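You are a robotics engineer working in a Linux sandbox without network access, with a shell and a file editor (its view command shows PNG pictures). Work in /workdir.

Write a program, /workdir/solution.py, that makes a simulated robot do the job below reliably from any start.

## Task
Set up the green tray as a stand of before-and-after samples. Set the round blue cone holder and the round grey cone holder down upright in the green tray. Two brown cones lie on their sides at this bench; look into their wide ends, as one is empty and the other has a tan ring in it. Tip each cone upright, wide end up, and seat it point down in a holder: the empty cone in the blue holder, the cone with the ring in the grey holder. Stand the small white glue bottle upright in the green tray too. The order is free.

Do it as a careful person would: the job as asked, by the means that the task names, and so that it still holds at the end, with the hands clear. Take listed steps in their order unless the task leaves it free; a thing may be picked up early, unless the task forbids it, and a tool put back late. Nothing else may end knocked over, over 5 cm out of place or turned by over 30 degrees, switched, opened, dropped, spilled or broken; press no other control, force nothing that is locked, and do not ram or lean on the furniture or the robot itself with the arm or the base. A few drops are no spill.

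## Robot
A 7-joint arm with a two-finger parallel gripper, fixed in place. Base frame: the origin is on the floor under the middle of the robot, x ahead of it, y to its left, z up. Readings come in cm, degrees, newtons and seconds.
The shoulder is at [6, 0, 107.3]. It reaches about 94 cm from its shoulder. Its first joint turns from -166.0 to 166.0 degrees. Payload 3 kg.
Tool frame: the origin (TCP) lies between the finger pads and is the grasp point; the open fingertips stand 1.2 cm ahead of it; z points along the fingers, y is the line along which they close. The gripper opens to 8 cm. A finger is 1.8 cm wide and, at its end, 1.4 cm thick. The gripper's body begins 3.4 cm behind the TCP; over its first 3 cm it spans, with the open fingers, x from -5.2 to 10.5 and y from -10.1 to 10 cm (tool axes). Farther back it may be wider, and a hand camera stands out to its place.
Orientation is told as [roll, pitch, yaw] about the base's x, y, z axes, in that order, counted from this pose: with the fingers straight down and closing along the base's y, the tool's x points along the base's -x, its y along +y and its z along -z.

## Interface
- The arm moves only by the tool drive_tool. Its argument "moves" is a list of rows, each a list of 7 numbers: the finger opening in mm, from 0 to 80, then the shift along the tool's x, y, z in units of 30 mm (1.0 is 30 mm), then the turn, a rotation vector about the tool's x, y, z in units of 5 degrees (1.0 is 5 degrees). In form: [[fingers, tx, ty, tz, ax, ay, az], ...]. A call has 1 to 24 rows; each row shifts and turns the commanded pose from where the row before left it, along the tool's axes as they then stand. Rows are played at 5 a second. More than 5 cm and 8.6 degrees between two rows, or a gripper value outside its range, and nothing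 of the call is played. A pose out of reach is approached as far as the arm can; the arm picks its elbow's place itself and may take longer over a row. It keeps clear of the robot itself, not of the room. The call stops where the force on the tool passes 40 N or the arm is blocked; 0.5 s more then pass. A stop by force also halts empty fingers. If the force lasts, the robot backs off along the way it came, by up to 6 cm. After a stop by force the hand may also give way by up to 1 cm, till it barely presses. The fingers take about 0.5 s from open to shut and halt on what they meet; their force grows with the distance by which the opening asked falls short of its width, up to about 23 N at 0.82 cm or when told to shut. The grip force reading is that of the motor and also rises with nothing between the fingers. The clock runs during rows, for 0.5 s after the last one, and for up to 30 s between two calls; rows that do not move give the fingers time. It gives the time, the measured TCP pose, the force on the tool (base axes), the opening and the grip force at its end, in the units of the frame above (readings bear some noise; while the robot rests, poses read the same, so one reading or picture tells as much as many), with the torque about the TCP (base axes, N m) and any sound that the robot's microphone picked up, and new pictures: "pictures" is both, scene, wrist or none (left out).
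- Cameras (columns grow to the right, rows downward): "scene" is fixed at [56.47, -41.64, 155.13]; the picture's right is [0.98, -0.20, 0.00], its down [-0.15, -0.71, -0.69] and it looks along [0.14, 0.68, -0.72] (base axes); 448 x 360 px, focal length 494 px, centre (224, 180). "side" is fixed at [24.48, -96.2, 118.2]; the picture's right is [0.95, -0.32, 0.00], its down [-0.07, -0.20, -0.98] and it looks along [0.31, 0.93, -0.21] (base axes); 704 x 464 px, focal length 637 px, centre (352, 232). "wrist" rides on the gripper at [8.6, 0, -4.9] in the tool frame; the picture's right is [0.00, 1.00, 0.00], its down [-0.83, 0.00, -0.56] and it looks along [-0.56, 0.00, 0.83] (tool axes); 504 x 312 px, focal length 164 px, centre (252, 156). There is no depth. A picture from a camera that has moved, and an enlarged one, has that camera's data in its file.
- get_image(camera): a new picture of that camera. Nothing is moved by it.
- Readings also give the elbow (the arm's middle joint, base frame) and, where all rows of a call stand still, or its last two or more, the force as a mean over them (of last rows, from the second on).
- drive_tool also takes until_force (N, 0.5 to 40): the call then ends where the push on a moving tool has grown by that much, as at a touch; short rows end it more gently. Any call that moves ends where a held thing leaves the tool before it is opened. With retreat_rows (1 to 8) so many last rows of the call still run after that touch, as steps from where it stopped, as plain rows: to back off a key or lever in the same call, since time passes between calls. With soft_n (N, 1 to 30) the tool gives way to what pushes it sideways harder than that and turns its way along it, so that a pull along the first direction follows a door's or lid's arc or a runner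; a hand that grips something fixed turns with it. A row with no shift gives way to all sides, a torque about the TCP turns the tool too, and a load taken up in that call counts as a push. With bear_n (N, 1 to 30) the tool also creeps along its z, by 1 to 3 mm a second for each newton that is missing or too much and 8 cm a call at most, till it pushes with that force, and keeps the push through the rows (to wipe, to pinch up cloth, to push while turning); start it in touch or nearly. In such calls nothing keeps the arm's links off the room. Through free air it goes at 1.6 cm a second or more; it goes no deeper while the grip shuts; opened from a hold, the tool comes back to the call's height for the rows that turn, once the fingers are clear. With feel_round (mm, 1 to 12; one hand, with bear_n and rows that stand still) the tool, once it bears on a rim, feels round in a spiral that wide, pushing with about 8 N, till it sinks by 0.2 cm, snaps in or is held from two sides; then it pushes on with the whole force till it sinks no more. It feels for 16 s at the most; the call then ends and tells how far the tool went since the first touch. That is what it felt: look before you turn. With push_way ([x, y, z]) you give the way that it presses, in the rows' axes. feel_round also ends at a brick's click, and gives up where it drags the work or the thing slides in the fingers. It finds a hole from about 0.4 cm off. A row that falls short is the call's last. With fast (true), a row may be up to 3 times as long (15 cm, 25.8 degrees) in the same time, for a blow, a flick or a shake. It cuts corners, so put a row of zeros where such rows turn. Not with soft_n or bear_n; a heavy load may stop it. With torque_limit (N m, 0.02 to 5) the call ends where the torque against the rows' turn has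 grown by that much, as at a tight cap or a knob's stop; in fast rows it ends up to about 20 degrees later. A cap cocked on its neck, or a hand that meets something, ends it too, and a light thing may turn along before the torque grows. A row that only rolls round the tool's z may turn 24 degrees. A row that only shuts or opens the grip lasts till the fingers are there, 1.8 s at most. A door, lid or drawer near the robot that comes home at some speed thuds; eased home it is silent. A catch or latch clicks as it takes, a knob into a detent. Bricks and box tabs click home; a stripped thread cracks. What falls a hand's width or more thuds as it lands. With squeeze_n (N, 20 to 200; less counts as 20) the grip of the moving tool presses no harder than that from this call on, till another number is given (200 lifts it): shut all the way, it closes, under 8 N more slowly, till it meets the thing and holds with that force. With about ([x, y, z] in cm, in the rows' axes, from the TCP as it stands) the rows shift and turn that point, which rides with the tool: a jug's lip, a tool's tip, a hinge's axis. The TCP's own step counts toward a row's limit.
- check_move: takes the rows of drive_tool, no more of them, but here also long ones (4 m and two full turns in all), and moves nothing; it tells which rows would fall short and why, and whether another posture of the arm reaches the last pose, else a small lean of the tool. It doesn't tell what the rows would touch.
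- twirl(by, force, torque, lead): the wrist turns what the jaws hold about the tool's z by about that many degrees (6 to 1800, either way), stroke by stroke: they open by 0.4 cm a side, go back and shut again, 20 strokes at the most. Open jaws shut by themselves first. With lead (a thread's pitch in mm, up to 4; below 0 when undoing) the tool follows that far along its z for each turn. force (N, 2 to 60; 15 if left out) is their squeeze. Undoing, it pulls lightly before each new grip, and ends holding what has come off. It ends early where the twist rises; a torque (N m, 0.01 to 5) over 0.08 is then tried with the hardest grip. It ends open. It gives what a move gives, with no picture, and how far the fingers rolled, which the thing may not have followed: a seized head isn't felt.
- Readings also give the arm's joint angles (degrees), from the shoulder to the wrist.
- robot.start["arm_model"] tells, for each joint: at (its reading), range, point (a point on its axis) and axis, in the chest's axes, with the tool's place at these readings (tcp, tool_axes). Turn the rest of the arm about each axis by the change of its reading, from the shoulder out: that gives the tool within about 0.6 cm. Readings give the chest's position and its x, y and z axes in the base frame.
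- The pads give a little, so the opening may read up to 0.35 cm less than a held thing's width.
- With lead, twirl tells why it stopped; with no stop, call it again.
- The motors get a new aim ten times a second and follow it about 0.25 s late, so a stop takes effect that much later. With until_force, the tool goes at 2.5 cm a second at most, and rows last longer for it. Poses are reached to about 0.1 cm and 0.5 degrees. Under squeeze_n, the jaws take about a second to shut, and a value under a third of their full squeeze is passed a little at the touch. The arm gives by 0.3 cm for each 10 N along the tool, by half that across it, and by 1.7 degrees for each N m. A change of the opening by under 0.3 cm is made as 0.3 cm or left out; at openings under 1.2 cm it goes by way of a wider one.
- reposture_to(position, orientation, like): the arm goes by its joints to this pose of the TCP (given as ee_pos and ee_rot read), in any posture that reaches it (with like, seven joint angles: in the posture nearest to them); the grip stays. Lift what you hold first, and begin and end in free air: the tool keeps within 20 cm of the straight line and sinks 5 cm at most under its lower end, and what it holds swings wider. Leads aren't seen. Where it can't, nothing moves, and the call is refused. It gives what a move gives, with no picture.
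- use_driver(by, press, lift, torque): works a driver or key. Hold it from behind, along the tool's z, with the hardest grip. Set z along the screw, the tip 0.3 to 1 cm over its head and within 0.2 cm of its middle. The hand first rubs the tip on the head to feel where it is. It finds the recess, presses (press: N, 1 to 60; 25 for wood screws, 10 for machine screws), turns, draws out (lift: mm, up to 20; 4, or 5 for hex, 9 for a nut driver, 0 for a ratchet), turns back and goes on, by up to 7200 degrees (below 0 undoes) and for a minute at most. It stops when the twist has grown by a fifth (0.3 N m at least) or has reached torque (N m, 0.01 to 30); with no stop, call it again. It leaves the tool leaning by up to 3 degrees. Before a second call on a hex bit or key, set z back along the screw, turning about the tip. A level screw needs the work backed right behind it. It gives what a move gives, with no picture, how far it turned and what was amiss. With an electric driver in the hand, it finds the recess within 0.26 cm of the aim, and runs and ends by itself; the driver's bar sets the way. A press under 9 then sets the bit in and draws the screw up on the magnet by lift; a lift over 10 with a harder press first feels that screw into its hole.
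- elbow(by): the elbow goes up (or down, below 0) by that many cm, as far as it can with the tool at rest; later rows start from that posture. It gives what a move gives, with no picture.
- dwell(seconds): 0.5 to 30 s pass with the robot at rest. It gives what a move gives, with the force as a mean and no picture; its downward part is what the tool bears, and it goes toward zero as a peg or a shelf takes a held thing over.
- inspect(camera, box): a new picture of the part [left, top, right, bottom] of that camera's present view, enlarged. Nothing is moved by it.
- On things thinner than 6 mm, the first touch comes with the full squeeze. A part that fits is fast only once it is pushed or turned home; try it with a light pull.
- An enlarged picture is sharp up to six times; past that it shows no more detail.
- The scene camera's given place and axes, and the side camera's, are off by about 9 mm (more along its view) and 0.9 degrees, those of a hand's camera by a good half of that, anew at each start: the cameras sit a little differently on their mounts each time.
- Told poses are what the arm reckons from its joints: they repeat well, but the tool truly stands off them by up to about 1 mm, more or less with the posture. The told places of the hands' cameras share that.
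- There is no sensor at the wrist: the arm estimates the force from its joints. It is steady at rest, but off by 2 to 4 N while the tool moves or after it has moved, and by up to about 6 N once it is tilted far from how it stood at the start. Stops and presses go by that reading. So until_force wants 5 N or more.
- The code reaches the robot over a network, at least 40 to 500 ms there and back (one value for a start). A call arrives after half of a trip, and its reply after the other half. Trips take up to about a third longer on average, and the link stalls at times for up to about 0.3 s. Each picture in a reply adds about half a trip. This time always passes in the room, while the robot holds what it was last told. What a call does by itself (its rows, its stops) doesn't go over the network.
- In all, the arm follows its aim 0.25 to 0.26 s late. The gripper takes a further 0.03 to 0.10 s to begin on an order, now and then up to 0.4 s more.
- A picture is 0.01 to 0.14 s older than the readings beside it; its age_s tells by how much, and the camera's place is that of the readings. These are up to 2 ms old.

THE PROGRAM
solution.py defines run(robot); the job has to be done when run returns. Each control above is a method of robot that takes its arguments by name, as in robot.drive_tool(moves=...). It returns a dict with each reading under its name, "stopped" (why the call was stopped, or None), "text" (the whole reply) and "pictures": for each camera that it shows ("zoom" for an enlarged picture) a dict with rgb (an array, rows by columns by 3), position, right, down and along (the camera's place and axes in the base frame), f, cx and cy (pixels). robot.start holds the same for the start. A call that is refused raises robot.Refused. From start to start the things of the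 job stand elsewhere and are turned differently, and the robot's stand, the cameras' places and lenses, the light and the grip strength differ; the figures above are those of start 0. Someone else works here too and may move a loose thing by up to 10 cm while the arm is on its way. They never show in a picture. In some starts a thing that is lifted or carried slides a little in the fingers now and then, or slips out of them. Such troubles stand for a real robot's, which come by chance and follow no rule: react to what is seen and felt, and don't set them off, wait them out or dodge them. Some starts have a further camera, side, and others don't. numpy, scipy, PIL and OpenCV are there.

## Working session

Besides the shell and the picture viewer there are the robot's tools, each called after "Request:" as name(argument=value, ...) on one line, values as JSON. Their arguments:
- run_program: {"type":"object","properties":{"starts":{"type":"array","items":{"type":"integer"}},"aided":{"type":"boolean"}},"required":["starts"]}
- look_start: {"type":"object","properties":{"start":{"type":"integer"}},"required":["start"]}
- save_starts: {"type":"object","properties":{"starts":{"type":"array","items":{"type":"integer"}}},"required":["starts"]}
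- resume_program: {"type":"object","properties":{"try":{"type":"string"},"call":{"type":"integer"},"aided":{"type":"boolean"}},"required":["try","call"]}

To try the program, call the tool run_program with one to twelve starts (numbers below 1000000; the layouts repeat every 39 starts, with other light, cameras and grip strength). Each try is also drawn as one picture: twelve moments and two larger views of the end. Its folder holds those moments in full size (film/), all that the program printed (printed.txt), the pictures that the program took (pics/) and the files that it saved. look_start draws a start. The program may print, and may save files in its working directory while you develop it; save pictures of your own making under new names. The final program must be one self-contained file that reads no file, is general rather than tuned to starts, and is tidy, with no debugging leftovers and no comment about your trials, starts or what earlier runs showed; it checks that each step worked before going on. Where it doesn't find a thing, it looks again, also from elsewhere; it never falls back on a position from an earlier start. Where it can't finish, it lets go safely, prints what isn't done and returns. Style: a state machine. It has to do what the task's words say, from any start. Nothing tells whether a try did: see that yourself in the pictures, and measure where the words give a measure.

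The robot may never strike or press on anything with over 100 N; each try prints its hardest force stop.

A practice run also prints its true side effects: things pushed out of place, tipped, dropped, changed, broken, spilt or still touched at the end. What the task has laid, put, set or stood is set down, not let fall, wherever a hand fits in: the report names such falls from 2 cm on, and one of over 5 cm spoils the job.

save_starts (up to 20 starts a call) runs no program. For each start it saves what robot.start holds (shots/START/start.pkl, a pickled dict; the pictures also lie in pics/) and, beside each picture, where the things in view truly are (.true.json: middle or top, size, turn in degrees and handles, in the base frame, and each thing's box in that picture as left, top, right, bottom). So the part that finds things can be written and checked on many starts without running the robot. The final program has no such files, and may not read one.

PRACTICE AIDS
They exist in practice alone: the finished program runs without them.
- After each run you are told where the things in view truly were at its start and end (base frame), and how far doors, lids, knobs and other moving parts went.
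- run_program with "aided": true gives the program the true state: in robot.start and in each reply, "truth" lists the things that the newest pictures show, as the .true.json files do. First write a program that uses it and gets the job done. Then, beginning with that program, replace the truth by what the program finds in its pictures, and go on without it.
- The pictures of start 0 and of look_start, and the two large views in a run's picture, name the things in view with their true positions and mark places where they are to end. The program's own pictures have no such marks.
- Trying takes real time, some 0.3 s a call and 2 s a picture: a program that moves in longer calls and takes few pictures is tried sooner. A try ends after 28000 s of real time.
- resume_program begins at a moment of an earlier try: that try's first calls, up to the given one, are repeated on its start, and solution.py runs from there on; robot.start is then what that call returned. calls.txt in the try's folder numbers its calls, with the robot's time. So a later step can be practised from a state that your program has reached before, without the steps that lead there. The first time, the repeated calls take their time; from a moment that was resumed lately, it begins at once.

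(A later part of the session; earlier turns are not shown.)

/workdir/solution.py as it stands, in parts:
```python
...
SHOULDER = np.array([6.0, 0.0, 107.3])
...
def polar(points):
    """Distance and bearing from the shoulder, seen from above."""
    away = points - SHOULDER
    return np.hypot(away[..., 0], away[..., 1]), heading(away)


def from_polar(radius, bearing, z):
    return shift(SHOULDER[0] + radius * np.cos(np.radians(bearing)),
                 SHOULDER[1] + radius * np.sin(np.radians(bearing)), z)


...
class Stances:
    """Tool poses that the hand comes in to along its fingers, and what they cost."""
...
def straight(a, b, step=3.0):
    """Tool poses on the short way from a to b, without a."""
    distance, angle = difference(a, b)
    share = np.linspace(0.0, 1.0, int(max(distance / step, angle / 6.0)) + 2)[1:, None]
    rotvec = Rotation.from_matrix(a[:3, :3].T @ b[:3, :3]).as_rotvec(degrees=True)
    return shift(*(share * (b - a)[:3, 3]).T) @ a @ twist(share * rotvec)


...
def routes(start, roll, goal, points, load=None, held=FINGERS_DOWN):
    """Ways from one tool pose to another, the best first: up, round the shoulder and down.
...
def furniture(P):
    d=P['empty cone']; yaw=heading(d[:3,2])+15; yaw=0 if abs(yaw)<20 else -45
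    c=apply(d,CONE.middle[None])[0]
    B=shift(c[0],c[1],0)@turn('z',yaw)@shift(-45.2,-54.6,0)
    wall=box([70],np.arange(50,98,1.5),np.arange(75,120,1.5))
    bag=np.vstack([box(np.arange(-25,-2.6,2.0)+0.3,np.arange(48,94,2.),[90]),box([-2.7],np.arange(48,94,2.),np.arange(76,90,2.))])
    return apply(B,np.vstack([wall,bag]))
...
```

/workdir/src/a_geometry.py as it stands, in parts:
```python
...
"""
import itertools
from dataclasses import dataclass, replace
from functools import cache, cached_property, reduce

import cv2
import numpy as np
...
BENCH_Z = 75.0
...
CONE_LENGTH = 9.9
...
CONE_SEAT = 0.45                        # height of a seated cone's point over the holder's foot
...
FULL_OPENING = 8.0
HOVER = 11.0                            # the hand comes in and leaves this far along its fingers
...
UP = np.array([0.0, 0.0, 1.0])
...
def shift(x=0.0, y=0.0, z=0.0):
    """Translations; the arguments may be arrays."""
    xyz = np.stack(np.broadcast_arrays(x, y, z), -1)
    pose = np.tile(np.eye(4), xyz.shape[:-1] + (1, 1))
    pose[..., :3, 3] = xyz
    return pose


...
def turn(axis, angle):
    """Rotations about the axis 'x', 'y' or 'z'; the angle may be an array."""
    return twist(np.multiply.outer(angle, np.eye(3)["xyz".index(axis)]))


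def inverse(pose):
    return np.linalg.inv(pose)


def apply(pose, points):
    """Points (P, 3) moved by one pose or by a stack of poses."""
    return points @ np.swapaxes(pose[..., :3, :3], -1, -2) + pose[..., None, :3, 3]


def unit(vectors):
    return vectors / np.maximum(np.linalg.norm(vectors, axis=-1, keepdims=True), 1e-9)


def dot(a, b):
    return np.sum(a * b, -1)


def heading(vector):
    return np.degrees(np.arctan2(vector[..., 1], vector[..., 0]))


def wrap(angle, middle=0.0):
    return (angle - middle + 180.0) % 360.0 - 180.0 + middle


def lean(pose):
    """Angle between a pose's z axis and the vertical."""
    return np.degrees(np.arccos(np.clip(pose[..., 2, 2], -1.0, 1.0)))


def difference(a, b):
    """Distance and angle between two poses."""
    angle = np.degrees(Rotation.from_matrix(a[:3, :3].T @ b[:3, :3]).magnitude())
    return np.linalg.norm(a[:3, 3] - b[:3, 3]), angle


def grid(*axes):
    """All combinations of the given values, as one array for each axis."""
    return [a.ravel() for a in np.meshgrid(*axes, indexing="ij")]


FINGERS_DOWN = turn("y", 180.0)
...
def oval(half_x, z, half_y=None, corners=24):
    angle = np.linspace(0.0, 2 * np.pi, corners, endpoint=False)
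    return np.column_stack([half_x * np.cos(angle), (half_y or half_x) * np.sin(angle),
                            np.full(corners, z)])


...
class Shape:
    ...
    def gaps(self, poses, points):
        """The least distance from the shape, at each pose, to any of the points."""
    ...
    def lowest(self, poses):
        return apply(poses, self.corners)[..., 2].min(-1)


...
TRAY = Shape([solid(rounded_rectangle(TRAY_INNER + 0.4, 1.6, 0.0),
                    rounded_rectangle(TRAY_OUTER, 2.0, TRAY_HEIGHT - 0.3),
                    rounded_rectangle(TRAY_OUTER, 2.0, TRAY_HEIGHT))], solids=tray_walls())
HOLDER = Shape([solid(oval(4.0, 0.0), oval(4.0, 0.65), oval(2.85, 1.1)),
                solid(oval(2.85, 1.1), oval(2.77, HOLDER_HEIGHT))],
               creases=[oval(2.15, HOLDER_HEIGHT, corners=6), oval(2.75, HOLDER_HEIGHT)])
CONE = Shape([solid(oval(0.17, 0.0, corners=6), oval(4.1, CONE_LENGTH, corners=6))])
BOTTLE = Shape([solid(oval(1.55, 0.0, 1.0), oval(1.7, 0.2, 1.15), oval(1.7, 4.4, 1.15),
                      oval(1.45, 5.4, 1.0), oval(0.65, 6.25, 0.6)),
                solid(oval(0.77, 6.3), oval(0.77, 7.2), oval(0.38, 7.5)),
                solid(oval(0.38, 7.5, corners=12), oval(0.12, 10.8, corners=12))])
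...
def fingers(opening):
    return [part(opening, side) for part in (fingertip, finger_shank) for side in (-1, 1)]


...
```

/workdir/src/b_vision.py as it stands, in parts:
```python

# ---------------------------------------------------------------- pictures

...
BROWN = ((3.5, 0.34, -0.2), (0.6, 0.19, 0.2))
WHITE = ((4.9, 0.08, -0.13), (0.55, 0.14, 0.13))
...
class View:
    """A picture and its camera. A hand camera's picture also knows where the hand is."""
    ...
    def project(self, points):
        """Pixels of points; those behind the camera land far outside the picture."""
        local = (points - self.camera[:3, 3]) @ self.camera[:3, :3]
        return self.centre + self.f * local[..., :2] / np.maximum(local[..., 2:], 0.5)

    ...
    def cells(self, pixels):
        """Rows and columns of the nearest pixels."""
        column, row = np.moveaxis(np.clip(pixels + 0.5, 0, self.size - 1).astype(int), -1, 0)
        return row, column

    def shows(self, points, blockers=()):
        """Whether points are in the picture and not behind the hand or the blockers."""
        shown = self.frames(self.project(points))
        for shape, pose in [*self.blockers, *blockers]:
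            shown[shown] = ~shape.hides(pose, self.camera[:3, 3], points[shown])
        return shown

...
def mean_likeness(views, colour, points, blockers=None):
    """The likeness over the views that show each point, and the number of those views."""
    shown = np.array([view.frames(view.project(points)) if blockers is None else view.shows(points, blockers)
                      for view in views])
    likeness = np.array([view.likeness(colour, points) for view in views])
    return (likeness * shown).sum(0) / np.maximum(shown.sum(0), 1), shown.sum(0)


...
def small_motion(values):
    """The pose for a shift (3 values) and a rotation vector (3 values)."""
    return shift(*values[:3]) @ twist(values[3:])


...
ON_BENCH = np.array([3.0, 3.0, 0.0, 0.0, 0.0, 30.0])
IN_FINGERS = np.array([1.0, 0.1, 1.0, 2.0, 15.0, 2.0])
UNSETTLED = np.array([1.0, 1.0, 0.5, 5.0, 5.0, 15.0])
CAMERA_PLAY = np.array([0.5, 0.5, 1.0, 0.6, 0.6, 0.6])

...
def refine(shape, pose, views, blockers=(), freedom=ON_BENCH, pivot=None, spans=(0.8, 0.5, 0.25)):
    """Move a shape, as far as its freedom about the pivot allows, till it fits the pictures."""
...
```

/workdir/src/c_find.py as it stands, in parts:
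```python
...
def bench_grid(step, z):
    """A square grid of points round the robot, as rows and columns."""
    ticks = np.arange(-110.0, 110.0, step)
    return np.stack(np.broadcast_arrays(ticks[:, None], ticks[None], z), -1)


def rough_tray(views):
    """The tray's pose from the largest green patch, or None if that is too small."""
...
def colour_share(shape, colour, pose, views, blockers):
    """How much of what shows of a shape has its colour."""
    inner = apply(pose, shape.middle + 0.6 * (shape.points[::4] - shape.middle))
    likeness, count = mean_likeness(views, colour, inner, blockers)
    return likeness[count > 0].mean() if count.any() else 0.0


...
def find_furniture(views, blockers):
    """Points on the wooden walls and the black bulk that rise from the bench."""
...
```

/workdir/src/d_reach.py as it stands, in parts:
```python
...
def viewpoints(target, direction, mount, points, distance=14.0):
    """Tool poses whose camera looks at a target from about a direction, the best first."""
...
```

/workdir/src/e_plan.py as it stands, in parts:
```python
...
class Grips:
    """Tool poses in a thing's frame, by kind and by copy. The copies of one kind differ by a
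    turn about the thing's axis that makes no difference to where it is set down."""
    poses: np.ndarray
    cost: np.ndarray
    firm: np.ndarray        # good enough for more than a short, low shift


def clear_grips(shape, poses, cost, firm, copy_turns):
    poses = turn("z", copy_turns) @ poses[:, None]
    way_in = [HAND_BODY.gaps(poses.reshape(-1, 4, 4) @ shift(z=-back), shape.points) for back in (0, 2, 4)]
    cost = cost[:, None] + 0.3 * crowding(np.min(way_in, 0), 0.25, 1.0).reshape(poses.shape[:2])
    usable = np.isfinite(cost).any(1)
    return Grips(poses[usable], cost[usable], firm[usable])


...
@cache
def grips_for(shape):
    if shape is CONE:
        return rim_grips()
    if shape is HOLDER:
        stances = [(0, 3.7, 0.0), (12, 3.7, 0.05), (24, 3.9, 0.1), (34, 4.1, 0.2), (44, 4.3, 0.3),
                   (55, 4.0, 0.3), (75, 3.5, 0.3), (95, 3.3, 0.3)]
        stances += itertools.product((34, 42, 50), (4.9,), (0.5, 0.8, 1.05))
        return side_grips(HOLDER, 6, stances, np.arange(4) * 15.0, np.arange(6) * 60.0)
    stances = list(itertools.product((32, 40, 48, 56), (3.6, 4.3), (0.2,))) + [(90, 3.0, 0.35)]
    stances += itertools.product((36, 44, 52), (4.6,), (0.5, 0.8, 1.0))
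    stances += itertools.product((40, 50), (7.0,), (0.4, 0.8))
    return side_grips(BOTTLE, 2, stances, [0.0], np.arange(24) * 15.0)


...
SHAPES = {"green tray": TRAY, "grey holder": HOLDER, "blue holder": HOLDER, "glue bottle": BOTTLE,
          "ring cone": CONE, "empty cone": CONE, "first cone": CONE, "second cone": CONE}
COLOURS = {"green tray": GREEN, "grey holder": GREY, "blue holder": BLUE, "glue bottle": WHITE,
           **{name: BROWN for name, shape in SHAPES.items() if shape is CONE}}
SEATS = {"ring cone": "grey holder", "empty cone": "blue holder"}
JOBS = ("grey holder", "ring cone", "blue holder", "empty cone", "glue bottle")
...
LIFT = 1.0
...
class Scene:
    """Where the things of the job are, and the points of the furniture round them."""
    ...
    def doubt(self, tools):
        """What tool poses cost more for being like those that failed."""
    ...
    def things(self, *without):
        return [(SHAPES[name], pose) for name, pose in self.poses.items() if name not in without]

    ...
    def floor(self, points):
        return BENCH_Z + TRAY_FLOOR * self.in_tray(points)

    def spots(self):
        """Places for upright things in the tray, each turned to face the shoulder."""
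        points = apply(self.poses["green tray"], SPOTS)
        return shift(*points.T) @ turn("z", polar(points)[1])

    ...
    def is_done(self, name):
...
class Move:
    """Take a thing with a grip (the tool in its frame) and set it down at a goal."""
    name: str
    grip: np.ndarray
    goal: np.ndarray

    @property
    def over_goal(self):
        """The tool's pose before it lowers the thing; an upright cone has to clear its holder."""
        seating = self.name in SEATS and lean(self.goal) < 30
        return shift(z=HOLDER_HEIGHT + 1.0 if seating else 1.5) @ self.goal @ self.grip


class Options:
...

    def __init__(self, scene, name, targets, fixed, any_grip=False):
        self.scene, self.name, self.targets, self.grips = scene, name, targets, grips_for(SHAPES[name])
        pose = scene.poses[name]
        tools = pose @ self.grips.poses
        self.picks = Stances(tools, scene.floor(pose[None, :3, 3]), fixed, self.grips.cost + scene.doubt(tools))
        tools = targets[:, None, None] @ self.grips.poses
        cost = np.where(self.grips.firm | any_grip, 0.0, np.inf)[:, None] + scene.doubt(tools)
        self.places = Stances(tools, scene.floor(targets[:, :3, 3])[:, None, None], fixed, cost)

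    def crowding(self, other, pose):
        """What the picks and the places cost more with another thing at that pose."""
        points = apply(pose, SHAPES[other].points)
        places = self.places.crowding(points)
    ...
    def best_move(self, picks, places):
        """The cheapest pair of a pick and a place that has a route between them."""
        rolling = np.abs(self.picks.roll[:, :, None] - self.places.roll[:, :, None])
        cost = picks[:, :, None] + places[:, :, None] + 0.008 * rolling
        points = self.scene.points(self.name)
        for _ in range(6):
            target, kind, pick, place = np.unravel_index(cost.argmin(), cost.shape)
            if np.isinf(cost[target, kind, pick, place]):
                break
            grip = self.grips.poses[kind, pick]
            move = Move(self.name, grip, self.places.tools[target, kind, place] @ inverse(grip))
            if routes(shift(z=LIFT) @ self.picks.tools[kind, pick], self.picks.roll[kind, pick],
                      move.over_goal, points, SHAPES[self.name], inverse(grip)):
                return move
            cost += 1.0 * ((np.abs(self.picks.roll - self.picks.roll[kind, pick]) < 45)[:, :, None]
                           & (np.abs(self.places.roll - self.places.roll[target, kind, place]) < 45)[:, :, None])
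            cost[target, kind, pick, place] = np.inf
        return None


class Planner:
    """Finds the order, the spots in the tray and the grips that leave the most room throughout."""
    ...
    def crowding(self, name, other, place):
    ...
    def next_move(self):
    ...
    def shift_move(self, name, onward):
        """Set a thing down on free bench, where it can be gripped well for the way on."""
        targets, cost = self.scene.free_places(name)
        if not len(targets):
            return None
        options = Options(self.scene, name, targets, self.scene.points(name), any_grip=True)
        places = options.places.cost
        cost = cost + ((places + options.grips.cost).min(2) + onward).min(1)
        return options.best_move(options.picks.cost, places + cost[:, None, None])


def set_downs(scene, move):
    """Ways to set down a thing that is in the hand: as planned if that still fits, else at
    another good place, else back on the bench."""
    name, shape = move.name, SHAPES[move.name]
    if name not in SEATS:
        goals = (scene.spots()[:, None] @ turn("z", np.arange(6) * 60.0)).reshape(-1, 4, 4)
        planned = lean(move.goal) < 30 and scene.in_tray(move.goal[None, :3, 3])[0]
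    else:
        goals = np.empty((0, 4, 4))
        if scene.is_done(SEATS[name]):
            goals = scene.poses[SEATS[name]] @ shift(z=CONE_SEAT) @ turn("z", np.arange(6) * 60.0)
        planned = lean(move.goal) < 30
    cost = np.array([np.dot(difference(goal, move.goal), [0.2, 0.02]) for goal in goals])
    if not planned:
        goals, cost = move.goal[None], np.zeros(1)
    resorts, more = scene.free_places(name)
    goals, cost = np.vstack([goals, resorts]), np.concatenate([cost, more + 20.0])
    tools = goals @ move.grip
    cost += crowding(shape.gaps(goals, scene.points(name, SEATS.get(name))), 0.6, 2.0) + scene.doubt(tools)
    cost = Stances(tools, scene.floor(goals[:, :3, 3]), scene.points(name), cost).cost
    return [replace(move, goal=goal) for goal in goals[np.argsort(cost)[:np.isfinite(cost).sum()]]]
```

```bash
cd /workdir; python - <<'E'
s=open('src/e_plan.py').read()
s=s.replace('''    poses: np.ndarray
    cost: np.ndarray
''','''    poses: np.ndarray
    turns: np.ndarray       # of the copies
    cost: np.ndarray
''').replace("Grips(poses[usable], cost[usable]","Grips(poses[usable], copy_turns, cost[usable]")
i=s.index("def set_downs")
s=s[:i]+'''def set_downs(scene, move):
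    """Ways to set down a thing that is in the hand: as planned if that still fits, else at
    another good place, else back where it was."""
    name, shape = move.name, SHAPES[move.name]
    places = move.goal[None]
    if move.final and name in SEATS:
        places = scene.poses[SEATS[name]][None] @ shift(z=CONE_SEAT) if scene.is_done(SEATS[name]) else places[:0]
    elif move.final:
        places = scene.spots()
    turns = grips_for(shape).turns if move.final else [0.0]
    moves = [replace(move, goal=goal) for place in places for goal in place @ turn("z", turns)]
    cost = [np.dot(difference(other.goal, move.goal), [0.4, 0.03]) for other in moves]
    moves, cost = moves + [replace(move, goal=move.origin, final=False)], np.array(cost + [20.0])
    goals = np.array([other.goal for other in moves])
    tools = goals @ move.grip
    cost += crowding(shape.gaps(goals, scene.points(name, SEATS.get(name))), 0.4, 2.0) + scene.doubt(tools)
    cost = Stances(tools, scene.floor(goals[:, :3, 3]), scene.points(name), cost).cost
    return [moves[k] for k in np.argsort(cost) if np.isfinite(cost[k])]
'''
s=s.replace('''    """Take a thing with a grip (the tool in its frame) and set it down at a goal."""
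    name: str
    grip: np.ndarray
    goal: np.ndarray
''','''    """Take a thing with a grip (the tool in its frame) and set it down at a goal."""
    name: str
    origin: np.ndarray
    grip: np.ndarray
    goal: np.ndarray
    final: bool             # the goal is in the tray, not a place to grip the thing anew
''')
s=s.replace("fixed, any_grip=False):","fixed, final=True):").replace("self.grips.firm | any_grip","self.grips.firm | (not final)").replace("any_grip=True","final=False")
s=s.replace('''        pose = scene.poses[name]
        tools = pose @ self.grips.poses
''','''        self.final, pose = final, scene.poses[name]
        tools = pose @ self.grips.poses
''')
s=s.replace("move = Move(self.name, grip, self.places.tools[target, kind, place] @ inverse(grip))","goal = self.places.tools[target, kind, place] @ inverse(grip)\n            move = Move(self.name, self.scene.poses[self.name], grip, goal, self.final)")
open('src/e_plan.py','w').write(s)
E
cat > src/f_arm.py <<'E'


# ---------------------------------------------------------------- the arm

class Arm:
    """Moves the tool along lists of poses and keeps the latest readings."""
    ROWS = 24

    def __init__(self, robot):
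        self.robot = robot
        self.ordered = FULL_OPENING
        self.note(robot.start)

    def note(self, reply):
        roll, pitch, yaw = reply["ee_rot"]
        self.pose = (shift(*reply["ee_pos"]) @ turn("z", yaw) @ turn("y", pitch) @ turn("x", roll)
                     @ FINGERS_DOWN)
        self.opening, self.roll = reply["opening"], reply["joint angles"][6]
        return reply["stopped"]

    def rows(self, way):
        steps = inverse(np.vstack([self.pose[None], way[:-1]])) @ way
        turns = Rotation.from_matrix(steps[:, :3, :3]).as_rotvec(degrees=True)
        return np.column_stack([np.full(len(way), 10 * self.ordered), steps[:, :3, 3] / 3, turns / 5]).tolist()

    def is_at(self, goal, distance=0.5, angle=2.0):
        return bool(np.all(np.less(difference(self.pose, goal), (distance, angle))))

    def follow(self, way, **options):
        """Drive through the poses and come to rest. Tells why the arm stopped early, if it did."""
        way = np.vstack([way, way[-1:], way[-1:]])
        while len(way):
            way = np.vstack([straight(self.pose, way[0], 4.0)[:-1], way])
            stopped = self.note(self.robot.drive_tool(moves=self.rows(way[:self.ROWS]), **options))
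            if stopped:
                return stopped
            if not self.is_at(way[:self.ROWS][-1], 3.0, 12.0):
                return "fell short"
            way = way[self.ROWS:]
        return None

    def move_to(self, goal, step=1.5, **options):
        return self.follow(np.vstack([straight(self.pose, goal, step)[:-1], goal[None]]), **options)

    def reaches(self, way):
        sparse = way[np.unique(np.linspace(0, len(way) - 1, self.ROWS).astype(int))]
        try:
            return "every row is in reach" in self.robot.check_move(moves=self.rows(sparse))["text"]
        except self.robot.Refused:
            return False

    def travel(self, goal, points, *load):
        """Go to a pose by a route that keeps clear of the points. Tells whether the arm got there."""
        if self.is_at(goal):
            return True
        way = next(filter(self.reaches, routes(self.pose, self.roll, goal, points, *load)[:8]), None)
        return way is not None and not self.follow(way) and self.is_at(goal, 1.0, 4.0)

    def set_fingers(self, opening):
        self.ordered = opening
        self.note(self.robot.drive_tool(moves=self.rows(np.array([self.pose] * 3))))
E
cat > src/g_eyes.py <<'E'


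# ---------------------------------------------------------------- the hand camera

Sight = Enum("Sight", "SAME MOVED HIDDEN GONE")
CONVINCING = {TRAY: 0.5, HOLDER: 0.6, CONE: 0.68, BOTTLE: 0.55}     # outline support that counts as found
LOOKALIKE_TURNS = {HOLDER: (0.0, 20.0, -20.0), BOTTLE: (0.0, 60.0, -60.0)}
MIDDLE_PART = np.array([0.18, 0.083, 0.82, 0.724])                  # of the picture, clear of the fingers


def tiles_round(point, reach):
    tiles = bench_grid(6.0, BENCH_Z).reshape(-1, 3)
    return tiles[(np.linalg.norm((tiles - point)[:, :2], axis=1) < reach) & (np.abs(polar(tiles)[0] - 72) < 31)]


class Eyes:
    """Takes the hand camera's pictures and keeps the scene in step with them."""

    def __init__(self, robot, arm, scene):
        self.robot, self.arm, self.scene = robot, arm, scene
        self.mount = inverse(arm.pose) @ View(robot.start["pictures"]["wrist"]).told
        self.error = np.zeros(6)

    def look(self, enlarged=False):
        pictures = [self.robot.get_image(camera="wrist")["pictures"]["wrist"]]
        if enlarged:
            part = (MIDDLE_PART * np.tile(pictures[0]["rgb"].shape[1::-1], 2)).round().astype(int).tolist()
            pictures.append(self.robot.inspect(camera="wrist", box=part)["pictures"]["zoom"])
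        views = [View(picture, self.mount, self.arm.opening) for picture in pictures]
        for view in views:
            view.camera = view.told @ small_motion(self.error)
        return views

    def calibrate(self, views, spans):
        self.error, poses = calibrate(views, self.scene.things(), self.error, spans)
        self.scene.poses.update(zip(list(self.scene.poses), poses))

    def find(self, name, views, tiles, toppled=False):
        """Search the tiles for a thing, and note its pose if it is there."""
        shape, others = SHAPES[name], self.scene.things(name)
        fits = search(shape, COLOURS[name], AS_FOUND[shape], views, tiles, self.scene.floor, others)
        if toppled:
            fits += search(shape, COLOURS[name], TOPPLED[shape], views, tiles, self.scene.floor, others)
        best = max(fits, key=lambda fit: fit.support, default=None)
        if toppled and best and len(views) > 1:
            leaning = refine(shape, best.pose, views, others, ASKEW, spans=(1.5, 1.0, 0.5, 0.25))
            best = leaning if best.support + 0.15 < leaning.support < 2.5 * best.support else best
        if best is None or best.support < CONVINCING[shape]:
            return False
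        self.scene.poses[name] = best.pose
        return True

    def track(self, name, views, closely=False):
        """Check that a thing is where it was; if it is not, look for it round there."""
        scene, shape = self.scene, SHAPES[name]
        pose, middle, others = scene.poses[name], scene.middle(name), scene.things(name)
        freedom = UNSETTLED if closely and shape is CONE and lean(pose) < 30 else ON_BENCH
        turns = LOOKALIKE_TURNS.get(shape, [0.0]) if closely else [0.0]
        fit = max((refine(shape, start, views, others, freedom) for start in pose @ turn("z", turns)),
                  key=lambda fit: fit.support)
        nearest = min(np.linalg.norm(view.camera[:3, 3] - middle) for view in views)
        if fit.share < (0.25 if closely else 0.6) or nearest > 45.0:
            return Sight.HIDDEN
        support = fit.support * min(1.0, 2.0 * colour_share(shape, COLOURS[name], fit.pose, views, others))
        if support > CONVINCING[shape] - 0.1:
            moved = np.linalg.norm(apply(fit.pose, shape.middle[None])[0] - middle) > 1.0
            if closely or moved:
                scene.poses[name] = fit.pose
            return Sight.MOVED if moved else Sight.SAME
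        if shape is not TRAY and self.find(name, views, tiles_round(middle, 15.0)):
            return Sight.MOVED
        return Sight.GONE if closely or support < 0.3 else Sight.HIDDEN

    def grip_now(self, name, grip, views):
        """The grip as the pictures show it, if the thing has slid in the fingers."""
        shape, tool = SHAPES[name], views[0].tool
        starts = tool @ turn("y", [0.0, -20.0, 20.0]) @ inverse(grip)
        fit = max((refine(shape, start, views, (), IN_FINGERS, tool, (1.2, 0.7, 0.35, 0.2)) for start in starts),
                  key=lambda fit: fit.support)
        unmoved = refine(shape, starts[0], views, (), 0.08 * IN_FINGERS, tool, (0.25,))
        slid = fit.support > max(CONVINCING[shape] - 0.1, unmoved.support + 0.08)
        return inverse(fit.pose) @ tool if slid else grip

    def ring_evidence(self, name, views):
        """How much lighter a cone's mouth is than its outside (as a logarithm), or None if it doesn't show."""
        view, pose = views[0], self.scene.poses[name]
        mouth = apply(pose, oval(2.4, CONE_LENGTH - 0.2))
        outside = apply(pose, oval(2.2, 0.6 * CONE_LENGTH))
        shown = view.shows(mouth, self.scene.things(name))
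        if shown.mean() < 0.7 or unit(view.camera[:3, 3] - mouth.mean(0)) @ pose[:3, 2] < 0.5:
            return None
        return np.median(view.colours[view.cells(view.project(mouth[shown]))][:, 0]) - BROWN[0][0]
E
cat > src/h_job.py <<'E'


# ---------------------------------------------------------------- the state machine

State = Enum("State", "SURVEY IDENTIFY PLAN APPROACH GRASP CARRY PLACE SEARCH REVIEW LEAVE DONE")
LOOKING_HEIGHT = BENCH_Z + 32.0
UNTOLD_CONES = ("first cone", "second cone")
MOST_STEPS, MOST_TRIES = 150, 8


def station(radius, bearing, spin=0.0, back=0.0):
    """A tool pose high over the bench. With no spin the camera looks away from the robot."""
    return from_polar(radius, bearing, LOOKING_HEIGHT) @ turn("z", bearing + spin) @ shift(x=-back) @ FINGERS_DOWN


class Job:
    """Each state is a method that does one step and returns the next state."""

    def __init__(self, robot):
        self.robot, self.arm, self.scene = robot, Arm(robot), Scene()
        self.eyes = Eyes(robot, self.arm, self.scene)
        self.move = None                # the move under way
        self.holding = False
        self.adjustments = 0            # made to the move under way
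        self.lost = {}                  # things to look for, and where they were last
        self.tries = Counter()
        self.reviewed = False
        self.stations = []

    def run(self):
        state = State.SURVEY
        for _ in range(MOST_STEPS):
            try:
                state = getattr(self, state.name.lower())()
            except self.robot.Refused as refusal:
                print(f"The robot refused a call: {refusal}")
                state = State.CARRY if self.holding else State.PLAN if self.scene.poses else State.LEAVE
            if state is State.LEAVE:
                break
        self.leave()

    # ---- looking

    def look_from(self, poses, enlarged=False):
        """Pictures from each of the poses that the arm can get to."""
        views = []
        for pose in poses:
            if self.arm.travel(pose, self.scene.points()):
                views += self.eyes.look(enlarged)
        return views

    def look_at(self, point, direction):
        for pose in viewpoints(point, direction, self.eyes.mount, self.scene.points())[:4]:
            views = self.look_from([pose])
            if views:
                return views
        return []

    def tray_stations(self, spins):
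        return [station(*polar(self.scene.middle("green tray")), spin, 3.5) for spin in spins]

    def find_tray(self):
        """Place the tray roughly, then look at it from three sides. Returns those pictures."""
        start = self.robot.start["pictures"]
        sweep_round = (self.look_from([station(52.0, bearing)]) for bearing in (0, 45, 90, -45, -90))
        for views in itertools.chain([[View(start["scene"])]], sweep_round):
            looks, tray = [], rough_tray(views) if views else None
            for spin in (90.0, 0.0, -90.0):
                if tray is not None:
                    self.scene.poses["green tray"] = tray
                    looks += self.look_from(self.tray_stations([spin]))
                    tray = rough_tray(looks) if looks else None
            if tray is not None:
                self.scene.poses["green tray"] = tray
                return looks
        self.scene.poses.pop("green tray", None)
        return []

    def survey(self):
        """Find the tray, the camera's true place on the hand, the loose things and the furniture."""
        scene, eyes = self.scene, self.eyes
        views = self.find_tray()
        if not views:
            return State.LEAVE
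        eyes.calibrate(views, (2.0, 1.2, 0.6, 0.3))
        bearing = polar(scene.middle("green tray"))[1]

        def bare_bench(side):
            points = from_polar(*grid(np.arange(55.0, 90.0, 2.0), bearing + side * np.arange(15.0, 40.0)), BENCH_Z)
            return mean_likeness(views, WHITE, points[:, :3, 3])[0].mean()

        wanted = ["blue holder", *UNTOLD_CONES, "grey holder", "glue bottle"]
        side = max((-1, 1), key=bare_bench)
        for offsets in ((19.0, 38.0), (8.0, 28.0, 55.0), (-19.0, -38.0)):
            stations = [station(62.0, bearing + side * offset) for offset in offsets]
            self.stations += stations
            views += self.look_from(stations, enlarged=True)
            wanted = [name for name in wanted if not eyes.find(name, views, tiles_round(SHOULDER, np.inf))]
            if not wanted:
                break
        eyes.calibrate(views, (0.5, 0.3, 0.2))
        scene.furniture = find_furniture(views, scene.things())
        scene.bench = np.vstack([apply(pose, shape.corners[shape.corners[:, 2] == 0])[:, :2]
                                 for shape, pose in scene.things()])
        return State.IDENTIFY

    def identify(self):
        """Look into the cones' wide ends to tell the one with the ring from the empty one."""
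        scene, evidence = self.scene, {}
        for name in [name for name in UNTOLD_CONES if name in scene.poses]:
            for aside in (0.0, 40.0, -40.0):
                pose = scene.poses[name]
                mouth = apply(pose, CONE_LENGTH * UP[None])[0]
                views = self.look_at(mouth, turn("z", aside)[:3, :3] @ pose[:3, 2] + 0.5 * UP)
                sight = self.eyes.track(name, views, closely=True) if views else Sight.HIDDEN
                if sight is Sight.GONE and not self.look_for(name, scene.middle(name)):
                    break
                lightness = self.eyes.ring_evidence(name, views) if sight in (Sight.SAME, Sight.MOVED) else None
                if lightness is not None:
                    evidence[name] = lightness
                    break
        threshold = np.mean(list(evidence.values())) if len(evidence) == 2 else 0.5
        for name, lightness in evidence.items():
            scene.poses["ring cone" if lightness > threshold else "empty cone"] = scene.poses.pop(name)
        return State.PLAN

    def look_for(self, name, point):
        """Look round a point from several sides, and then over the whole bench."""
        scene, views = self.scene, []
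        if name == "green tray":
            views = self.look_from(self.tray_stations((0.0, -90.0)))
            tray = rough_tray(views) if views else None
            if tray is not None:
                scene.poses[name] = refine(TRAY, tray, views, scene.things(name), spans=(2.0, 1.0, 0.3)).pose
            return tray is not None
        scene.poses.pop(name, None)
        radius, bearing = polar(point)
        for spins in ((0.0, -80.0), (80.0, 160.0)):
            views += self.look_from([shift(z=-5.0) @ station(min(radius, 68.0), bearing, spin, 6.0) for spin in spins])
            if views and self.eyes.find(name, views, tiles_round(point, 20.0), toppled=True):
                return True
        views += self.look_from(self.tray_stations([0.0]) + self.stations[:2], enlarged=True)
        return bool(views) and self.eyes.find(name, views, tiles_round(SHOULDER, np.inf), toppled=True)

    def check_scene(self, views, *closely):
        """Compare the pictures with the scene. Notes what is lost, and tells whether anything changed."""
        changed = False
        for name in sorted(self.scene.poses, key=lambda name: name not in closely):
            if not (self.holding and name == self.move.name):
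                sight = self.eyes.track(name, views, name in closely)
                changed |= sight in (Sight.MOVED, Sight.GONE)
                if sight is Sight.GONE:
                    self.lost[name] = self.scene.middle(name)
        return changed

    def search(self):
        name = next(iter(self.lost))
        if not self.look_for(name, self.lost.pop(name)):
            print(f"The {name} is not to be found.")
        return State.PLAN

    # ---- moving things

    def plan(self):
        if self.lost:
            return State.SEARCH
        self.move = Planner(self.scene, [name for name in JOBS if self.tries[name] >= MOST_TRIES]).next_move()
        if self.move is None:
            return State.LEAVE if self.reviewed else State.REVIEW
        self.tries[self.move.name] += 1
        self.reviewed, self.adjustments = False, 0
        return State.APPROACH

    def approach(self):
        """Hover in front of the thing and make sure of its place."""
        scene, move = self.scene, self.move
        pick = move.origin @ move.grip
        if not self.arm.travel(pick @ shift(z=-HOVER), scene.points()):
            scene.failures.append(pick)
            return State.PLAN
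        if self.check_scene(self.eyes.look(), move.name):
            return State.PLAN
        pose = scene.poses[move.name]
        grip = move.grip
        if SHAPES[move.name] is not CONE and lean(pose) < 10:
            grip = inverse(pose) @ shift(*(pose - move.origin)[:3, 3]) @ pick
        self.move = replace(move, origin=pose, grip=grip, goal=move.goal @ move.grip @ inverse(grip))
        return State.GRASP

    def grasp(self):
        arm, move = self.arm, self.move
        pick = move.origin @ move.grip
        blocked = (arm.follow(np.vstack([straight(arm.pose, pick @ shift(z=-HOVER + 1.0)),
                                         straight(pick @ shift(z=-HOVER + 1.0), pick @ shift(z=-5.0), 2.0)]))
                   or arm.move_to(pick, until_force=14.0))
        if not blocked and arm.is_at(pick, 0.35, 3.0):
            arm.set_fingers(0.0)
            self.holding = self.has_hold()
            if self.holding:
                arm.move_to(shift(z=LIFT) @ pick, 0.5)
                return State.CARRY
        self.scene.failures.append(pick)
        return self.let_go()

    def has_hold(self):
        least, most = GRIP_WIDTHS[SHAPES[self.move.name]]
        return least < self.arm.opening < most

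    def carry(self):
        """Check the thing in the fingers and the place for it, and bring it over that place."""
        arm, scene, name = self.arm, self.scene, self.move.name
        if not self.has_hold():
            return self.dropped()
        views = self.eyes.look()
        self.move = replace(self.move, grip=self.eyes.grip_now(name, self.move.grip, views))
        scene.poses[name] = arm.pose @ inverse(self.move.grip)
        near_goal = arm.is_at(self.move.over_goal, 5.0, 40.0)
        self.check_scene(views, *([SEATS[name]] if near_goal and name in SEATS and SEATS[name] in scene.poses else []))
        self.adjustments += 1
        if self.adjustments > 8:
            return State.PLACE
        if self.move.final and (SEATS.get(name) in self.lost or "green tray" in self.lost):
            self.move = replace(self.move, goal=self.move.origin, final=False)
        for move in set_downs(scene, self.move)[:6]:
            self.move = move
            if arm.is_at(move.over_goal, 1.2, 6.0):
                arm.move_to(move.over_goal, 0.5)
                return State.PLACE
            before = arm.pose
            if arm.travel(move.over_goal, scene.points(name), SHAPES[name], inverse(move.grip)):
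                return State.CARRY
            if not self.has_hold():
                return self.dropped()
            scene.failures.append(move.goal @ move.grip)
            if not arm.is_at(before):
                return State.CARRY
        return State.PLACE

    def place(self):
        """Lower the thing till it bears on what is under it, and let go."""
        arm, shape = self.arm, SHAPES[self.move.name]
        held = inverse(self.move.grip)
        rest_z = self.move.goal[2, 3]
        if not arm.is_at(self.move.over_goal, 1.5, 8.0):
            rest_z = (arm.pose @ held)[2, 3] - shape.lowest(arm.pose @ held) + BENCH_Z
        for force in (6.0, 9.0):
            height = (arm.pose @ held)[2, 3] - rest_z
            arm.move_to(shift(z=-height - 1.2) @ arm.pose, 1.0, until_force=force)
            if not self.has_hold():
                return self.dropped()
            if (arm.pose @ held)[2, 3] - rest_z < 0.4:
                break
        self.scene.poses[self.move.name] = self.settled(arm.pose @ held)
        return self.let_go()

    def settled(self, pose):
        """Where a thing is expected to come to rest when it is let go at a pose."""
        goal = self.move.goal
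        if difference(pose, goal)[0] > 2.0:
            return pose
        return goal if self.move.name in SEATS else shift(*(pose - goal)[:2, 3]) @ goal

    def let_go(self):
        """Open the fingers, back off and see where the thing is."""
        self.arm.set_fingers(FULL_OPENING)
        self.holding = False
        self.arm.move_to(self.arm.pose @ shift(z=-HOVER), 2.0)
        self.check_scene(self.eyes.look(), self.move.name)
        return State.PLAN

    def dropped(self):
        """The thing has left the fingers: rise clear of it and look for it."""
        arm, name = self.arm, self.move.name
        print(f"The {name} slipped out of the fingers.")
        self.lost[name] = arm.pose[:3, 3]
        self.holding = False
        arm.move_to(shift(z=max(BENCH_Z + 18.0 - arm.pose[2, 3], 2.0)) @ arm.pose)
        arm.set_fingers(FULL_OPENING)
        self.scene.poses.pop(name)
        return State.PLAN

    # ---- ending

    def review(self):
        """Look over the tray from two sides to see that all stands as it should."""
        self.reviewed = True
        views = self.look_from(self.tray_stations((0.0, -90.0)))
        if views:
            self.check_scene(views, *self.scene.poses)
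        return State.PLAN

    def leave(self):
        if self.holding:
            self.place()
        if self.arm.pose[2, 3] < BENCH_Z + 20.0:
            self.arm.move_to(shift(z=BENCH_Z + 22.0 - self.arm.pose[2, 3]) @ self.arm.pose)
        undone = [name for name in JOBS if "green tray" not in self.scene.poses or not self.scene.is_done(name)]
        print("Not in place: " + ", ".join(undone) if undone else "The stand of samples is set up.")


def run(robot):
    Job(robot).run()
E
python - <<'E'
s=open('/workdir/src/a_geometry.py').read()
s=s.replace("import itertools\nfrom dataclasses import dataclass, replace\n","import itertools\nfrom collections import Counter\nfrom dataclasses import dataclass, replace\nfrom enum import Enum\n")
open('/workdir/src/a_geometry.py','w').write(s)
s=open('/workdir/src/b_vision.py').read()
s=s.replace("CAMERA_PLAY =","ASKEW = np.array([1.5, 1.5, 1.0, 12.0, 12.0, 20.0])\nCAMERA_PLAY =")
open('/workdir/src/b_vision.py','w').write(s)
s=open('/workdir/src/e_plan.py').read()
s=s.replace("@cache\ndef grips_for","GRIP_WIDTHS = {HOLDER: (4.0, 6.6), CONE: (5.6, 7.6), BOTTLE: (0.8, 3.9)}     # openings that mean a hold\n\n\n@cache\ndef grips_for")
open('/workdir/src/e_plan.py','w').write(s)
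E
cat > exp/devlog.py <<'E'


# ======== development wrapper (not part of the final program)
def run(robot):
    import pickle, time, traceback
    np.set_printoptions(suppress=True,precision=2,linewidth=200)
    out=open('dev.txt','w'); LOG=[]; last={}
    def P(*a): print(*a,file=out,flush=True)
    def tp(T):
        o={}
        for t in T or []:
            n=t['name']
            if n=='green packing tray':
                c=t.get('top',t.get('centre')); o['green tray']=np.array([c[0],c[1],77.5]),t
            if n in('blue cone holder','grey cone holder'):
                c=np.array(t.get('top',t.get('centre'))); hs=[h for h in T if h['name']=='cone holder']
                h=min(hs,key=lambda h:np.linalg.norm(h['centre']-c)) if hs else None
                if h and np.linalg.norm(h['centre']-c)<3: o[n[:4]+' holder']=np.array(h['centre']),h
            if n=='glue bottle': o[n]=np.array(t['centre']),t
            if n in('brown cone','finished cone') and t['centre'][2]>70: o['empty cone' if n[0]=='b' else 'ring cone']=np.array(t['centre']),t
        return o
    class R:
        Refused=robot.Refused; start=robot.start
        def __getattr__(s,k):
            def f(**kw):
                o=getattr(robot,k)(**kw)
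                if k in('get_image','inspect'):
                    last['truth']=tp(o.get('truth')); LOG.append(dict(pic=list(o['pictures'].values())[0],truth=o.get('truth'),state=last.get('state'),opening=job.arm.opening,error=job.eyes.error,poses=dict(job.scene.poses),move=job.move and dict(vars(job.move))))
                elif k=='check_move':
                    if 'every row' not in o['text']: P('      check:',o['text'].split('truth')[0][:260].replace('\n',' '))
                else:
                    last['o']=o
                    if o['stopped'] and 'as was asked' not in o['stopped']: P('      STOP',o['stopped'][:200],o['ft_force'])
                    elif o['stopped']: P('      touch z=%.2f'%o['ee_pos'][2],o['ft_force'])
                return o
            return f
    def desc(T):
        r,a=polar(T[:3,3]); z=T[:3,2]
        return 'r%.1f a%.0f z%.1f tilt%.0f to%.0f'%(r,a,T[2,3],np.degrees(np.arccos(min(1,-z[2]))),wrap(heading(z)-a))
    def off(name):
        t=last.get('truth',{}).get(name)
        if t is None or name not in job.scene.poses: return ''
        p=job.scene.poses[name]; sh=SHAPES[name]; c=apply(p,np.array([[0,0,sh.middle[2]]]))[0]
        per={TRAY:180,HOLDER:60,BOTTLE:180,CONE:60}[sh]
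        return '%s err %s yaw %.0f tilt %.0f/%s'%(name[:5],c-t[0],(heading(p[:3,0])-t[1].get('yaw',0)+per/2)%per-per/2,lean(p),t[1].get('tilt'))
    job=Job(R())
    def wrapstate(n):
        g=getattr(job,n)
        def f():
            last['state']=n; t=time.process_time(); s=g(); o=last.get('o',robot.start); m=job.move
            x=''
            if n=='plan' and m: x='%s final=%d | %s | %s'%(m.name,m.final,desc(m.origin@m.grip),desc(m.goal@m.grip))
            if n in('approach','carry','place') and m: x=off(m.name)+' op %.2f q %s'%(job.arm.opening,np.round(o['joint angles']).astype(int))
            if n=='grasp': x='op %.2f'%job.arm.opening
            if n in('survey','identify','review','search'): x='%s %s\n      '%(job.eyes.error,len(job.scene.furniture))+'\n      '.join('%s %s %s'%(k,job.scene.middle(k),off(k)) for k in job.scene.poses)
            P('%-8s -> %-8s t=%.0f cpu=%.1f pic=%d %s'%(n,s and s.name,o['time_s'],time.process_time()-t,len(LOG),x)); return s
        setattr(job,n,f)
    for n in 'survey identify plan approach grasp carry place search review leave'.split(): wrapstate(n)
    def spy(obj,n,fmt):
        g=getattr(obj,n)
        def f(*a,**k):
            r=g(*a,**k); x=fmt(r,*a,**k)
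            if x: P('     ',x)
            return r
        setattr(obj,n,f)
    spy(job.eyes,'track',lambda r,name,v,closely=False: r.name not in('SAME','HIDDEN') or (closely and r.name!='SAME') and 1 and '' if False else ('track %s %s %s'%(name,r.name,off(name)) if r.name in('MOVED','GONE') or (closely and r.name=='HIDDEN') else ''))
    spy(job.eyes,'find',lambda r,name,*a,**k: '' if r and last['state']=='survey' else 'find %s %s'%(name,r))
    spy(job.eyes,'grip_now',lambda r,name,g,v: '' if r is g else 'slid %.2f %.1f'%difference(inverse(r),inverse(g)))
    spy(job.eyes,'ring_evidence',lambda r,name,v: 'ring %s %s'%(name,r))
    spy(job.arm,'travel',lambda r,g,*a: '' if r else 'travel FAILED %s from %s'%(desc(g),desc(job.arm.pose)))
    try: job.run()
    except Exception: P(traceback.format_exc()); raise
    finally: pickle.dump(dict(start=robot.start,log=LOG,furniture=job.scene.furniture),open('data.pkl','wb'))
E
cat > mk.sh <<'E'
cd /workdir
if [ "$1" = final ]; then cat src/[a-z]_*.py > solution.py; else cat src/[a-z]_*.py exp/devlog.py > solution.py; fi
python -m pyflakes solution.py 2>/dev/null | grep -v "redefinition of unused 'run'"; python -c "import ast;ast.parse(open('solution.py').read())"
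E
bash mk.sh
```

```text
(no output)
```

Request:
run_program(starts=[2,7], aided=true)

```text
start 2: the program ran to its end; ended at 205 s after 92 calls; force stops 0; side effects: none; picture: runs/011_start2/film.png
truly, at the start (base frame, cm): cone holder middle [37.1, 75.2, 77.6], turned 98.0 degrees; green packing tray top [13.0, 66.0, 75.4], turned 0.0 degrees; cone holder middle [33.0, 56.0, 77.6], turned 0.0 degrees; brown cone middle [45.2, 54.6, 76.8], turned 75.0 degrees; blue cone holder top [37.1, 75.2, 75.5], turned 98.0 degrees; finished cone middle [7.6, 58.7, 77.2], turned 175.0 degrees; grey cone holder top [33.0, 56.0, 75.5], turned 0.0 degrees; glue bottle middle [48.7, 64.5, 80.4], turned -42.0 degrees; black backpack middle [-14.2, 74.6, 82.5], turned 0.0 degrees; green packing tray middle [13.0, 66.0, 77.5], turned 0.0 degrees; backpack strap middle [-11.2, 48.6, 67.6]; drill quill middle [-42.0, 63.0, 102.0], slid to -0.0 (shut 0.0, open 4.6); drill chuck middle [-42.0, 63.0, 95.0], turned to 0.0 degrees (shut 0.0, open 360.0)
truly, at the end (base frame, cm): cone holder middle [37.1, 75.2, 77.6], turned 98.0 degrees; green packing tray top [13.0, 66.0, 75.4], turned 0.0 degrees; cone holder middle [33.0, 56.0, 77.6], turned 0.0 degrees; brown cone middle [45.2, 54.6, 76.8], turned 75.0 degrees; blue cone holder top [37.1, 75.2, 75.5], turned 98.0 degrees; finished cone middle [7.6, 58.7, 77.2], turned 175.0 degrees; grey cone holder top [33.0, 56.0, 75.5], turned 0.0 degrees; glue bottle middle [48.7, 64.5, 80.4], turned -42.0 degrees; green packing tray middle [13.0, 66.0, 77.5], turned 0.0 degrees; black backpack middle [-14.2, 74.6, 82.5], turned 0.0 degrees; tied cable coil middle [4.0, 91.5, 75.8], turned -60.0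 degrees; marker pen middle [-2.5, 104.2, 115.4], turned -4.0 degrees; orange box middle [10.0, 105.7, 117.0], turned 6.0 degrees; blue label box middle [19.5, 106.5, 115.9], turned 6.0 degrees; marker pen middle [32.5, 103.8, 115.4], turned 3.0 degrees
truly, parts that move: drill quill slides from 0 (shut) to 46 (open) mm: -0 at the start, -0 to -0 on the way, -0 at the end; drill chuck turns from 0 (shut) to 360 (open) degrees: 0 at the start, 0 to 0 on the way, 0 at the end; drill feed lever turns from 0 (shut) to 75 (open) degrees: -0 at the start, -0 to -0 on the way, -0 at the end; drill switch turns from -12 (shut) to 12 (open) degrees: -12 at the start, -12 to -12 on the way, -12 at the end
Not in place: grey holder, ring cone, blue holder, empty cone, glue bottle

start 7: the program ran to its end; ended at 331 s after 176 calls; force stops 0; side effects: none; picture: runs/011_start7/film.png
truly, at the start (base frame, cm): cone holder middle [36.7, 79.4, 77.6], turned -148.0 degrees; green packing tray top [13.0, 66.0, 75.4], turned 0.0 degrees; cone holder middle [33.0, 56.0, 77.6], turned 0.0 degrees; brown cone middle [45.2, 54.6, 76.8], turned 75.0 degrees; blue cone holder top [36.7, 79.4, 75.5], turned -148.0 degrees; finished cone middle [7.6, 58.7, 77.2], turned 175.0 degrees; grey cone holder top [33.0, 56.0, 75.5], turned 0.0 degrees; glue bottle middle [65.3, 65.3, 80.4], turned 57.0 degrees; black backpack middle [-14.2, 74.6, 82.5], turned 0.0 degrees; backpack strap middle [-11.2, 48.6, 67.6]; backpack strap middle [-19.7, 48.5, 64.6]
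truly, at the end (base frame, cm): cone holder middle [13.0, 57.7, 78.0], turned 83.0 degrees; green packing tray top [13.0, 66.0, 75.4], turned 0.0 degrees; cone holder middle [18.5, 74.3, 78.0], turned 20.0 degrees; brown cone middle [13.0, 57.7, 80.8], turned 143.0 degrees; blue cone holder top [13.0, 57.7, 75.9], turned 83.0 degrees; finished cone middle [18.5, 74.3, 80.8], turned 140.0 degrees; grey cone holder top [18.5, 74.3, 75.9], turned 20.0 degrees; glue bottle middle [7.4, 74.2, 80.8], turned -164.0 degrees; tan ring middle [74.0, 56.6, 77.1], turned -74.0 degrees; tan ring middle [73.6, 58.5, 77.5], turned -117.0 degrees; tan ring middle [74.6, 53.6, 75.8], turned 169.0 degrees; tan ring middle [74.0, 63.5, 77.3], turned -169.0 degrees; tan ring middle [74.3, 63.9, 75.8], turned -62.0 degrees
The blue holder is not to be found.
Not in place: blue holder, empty cone
```

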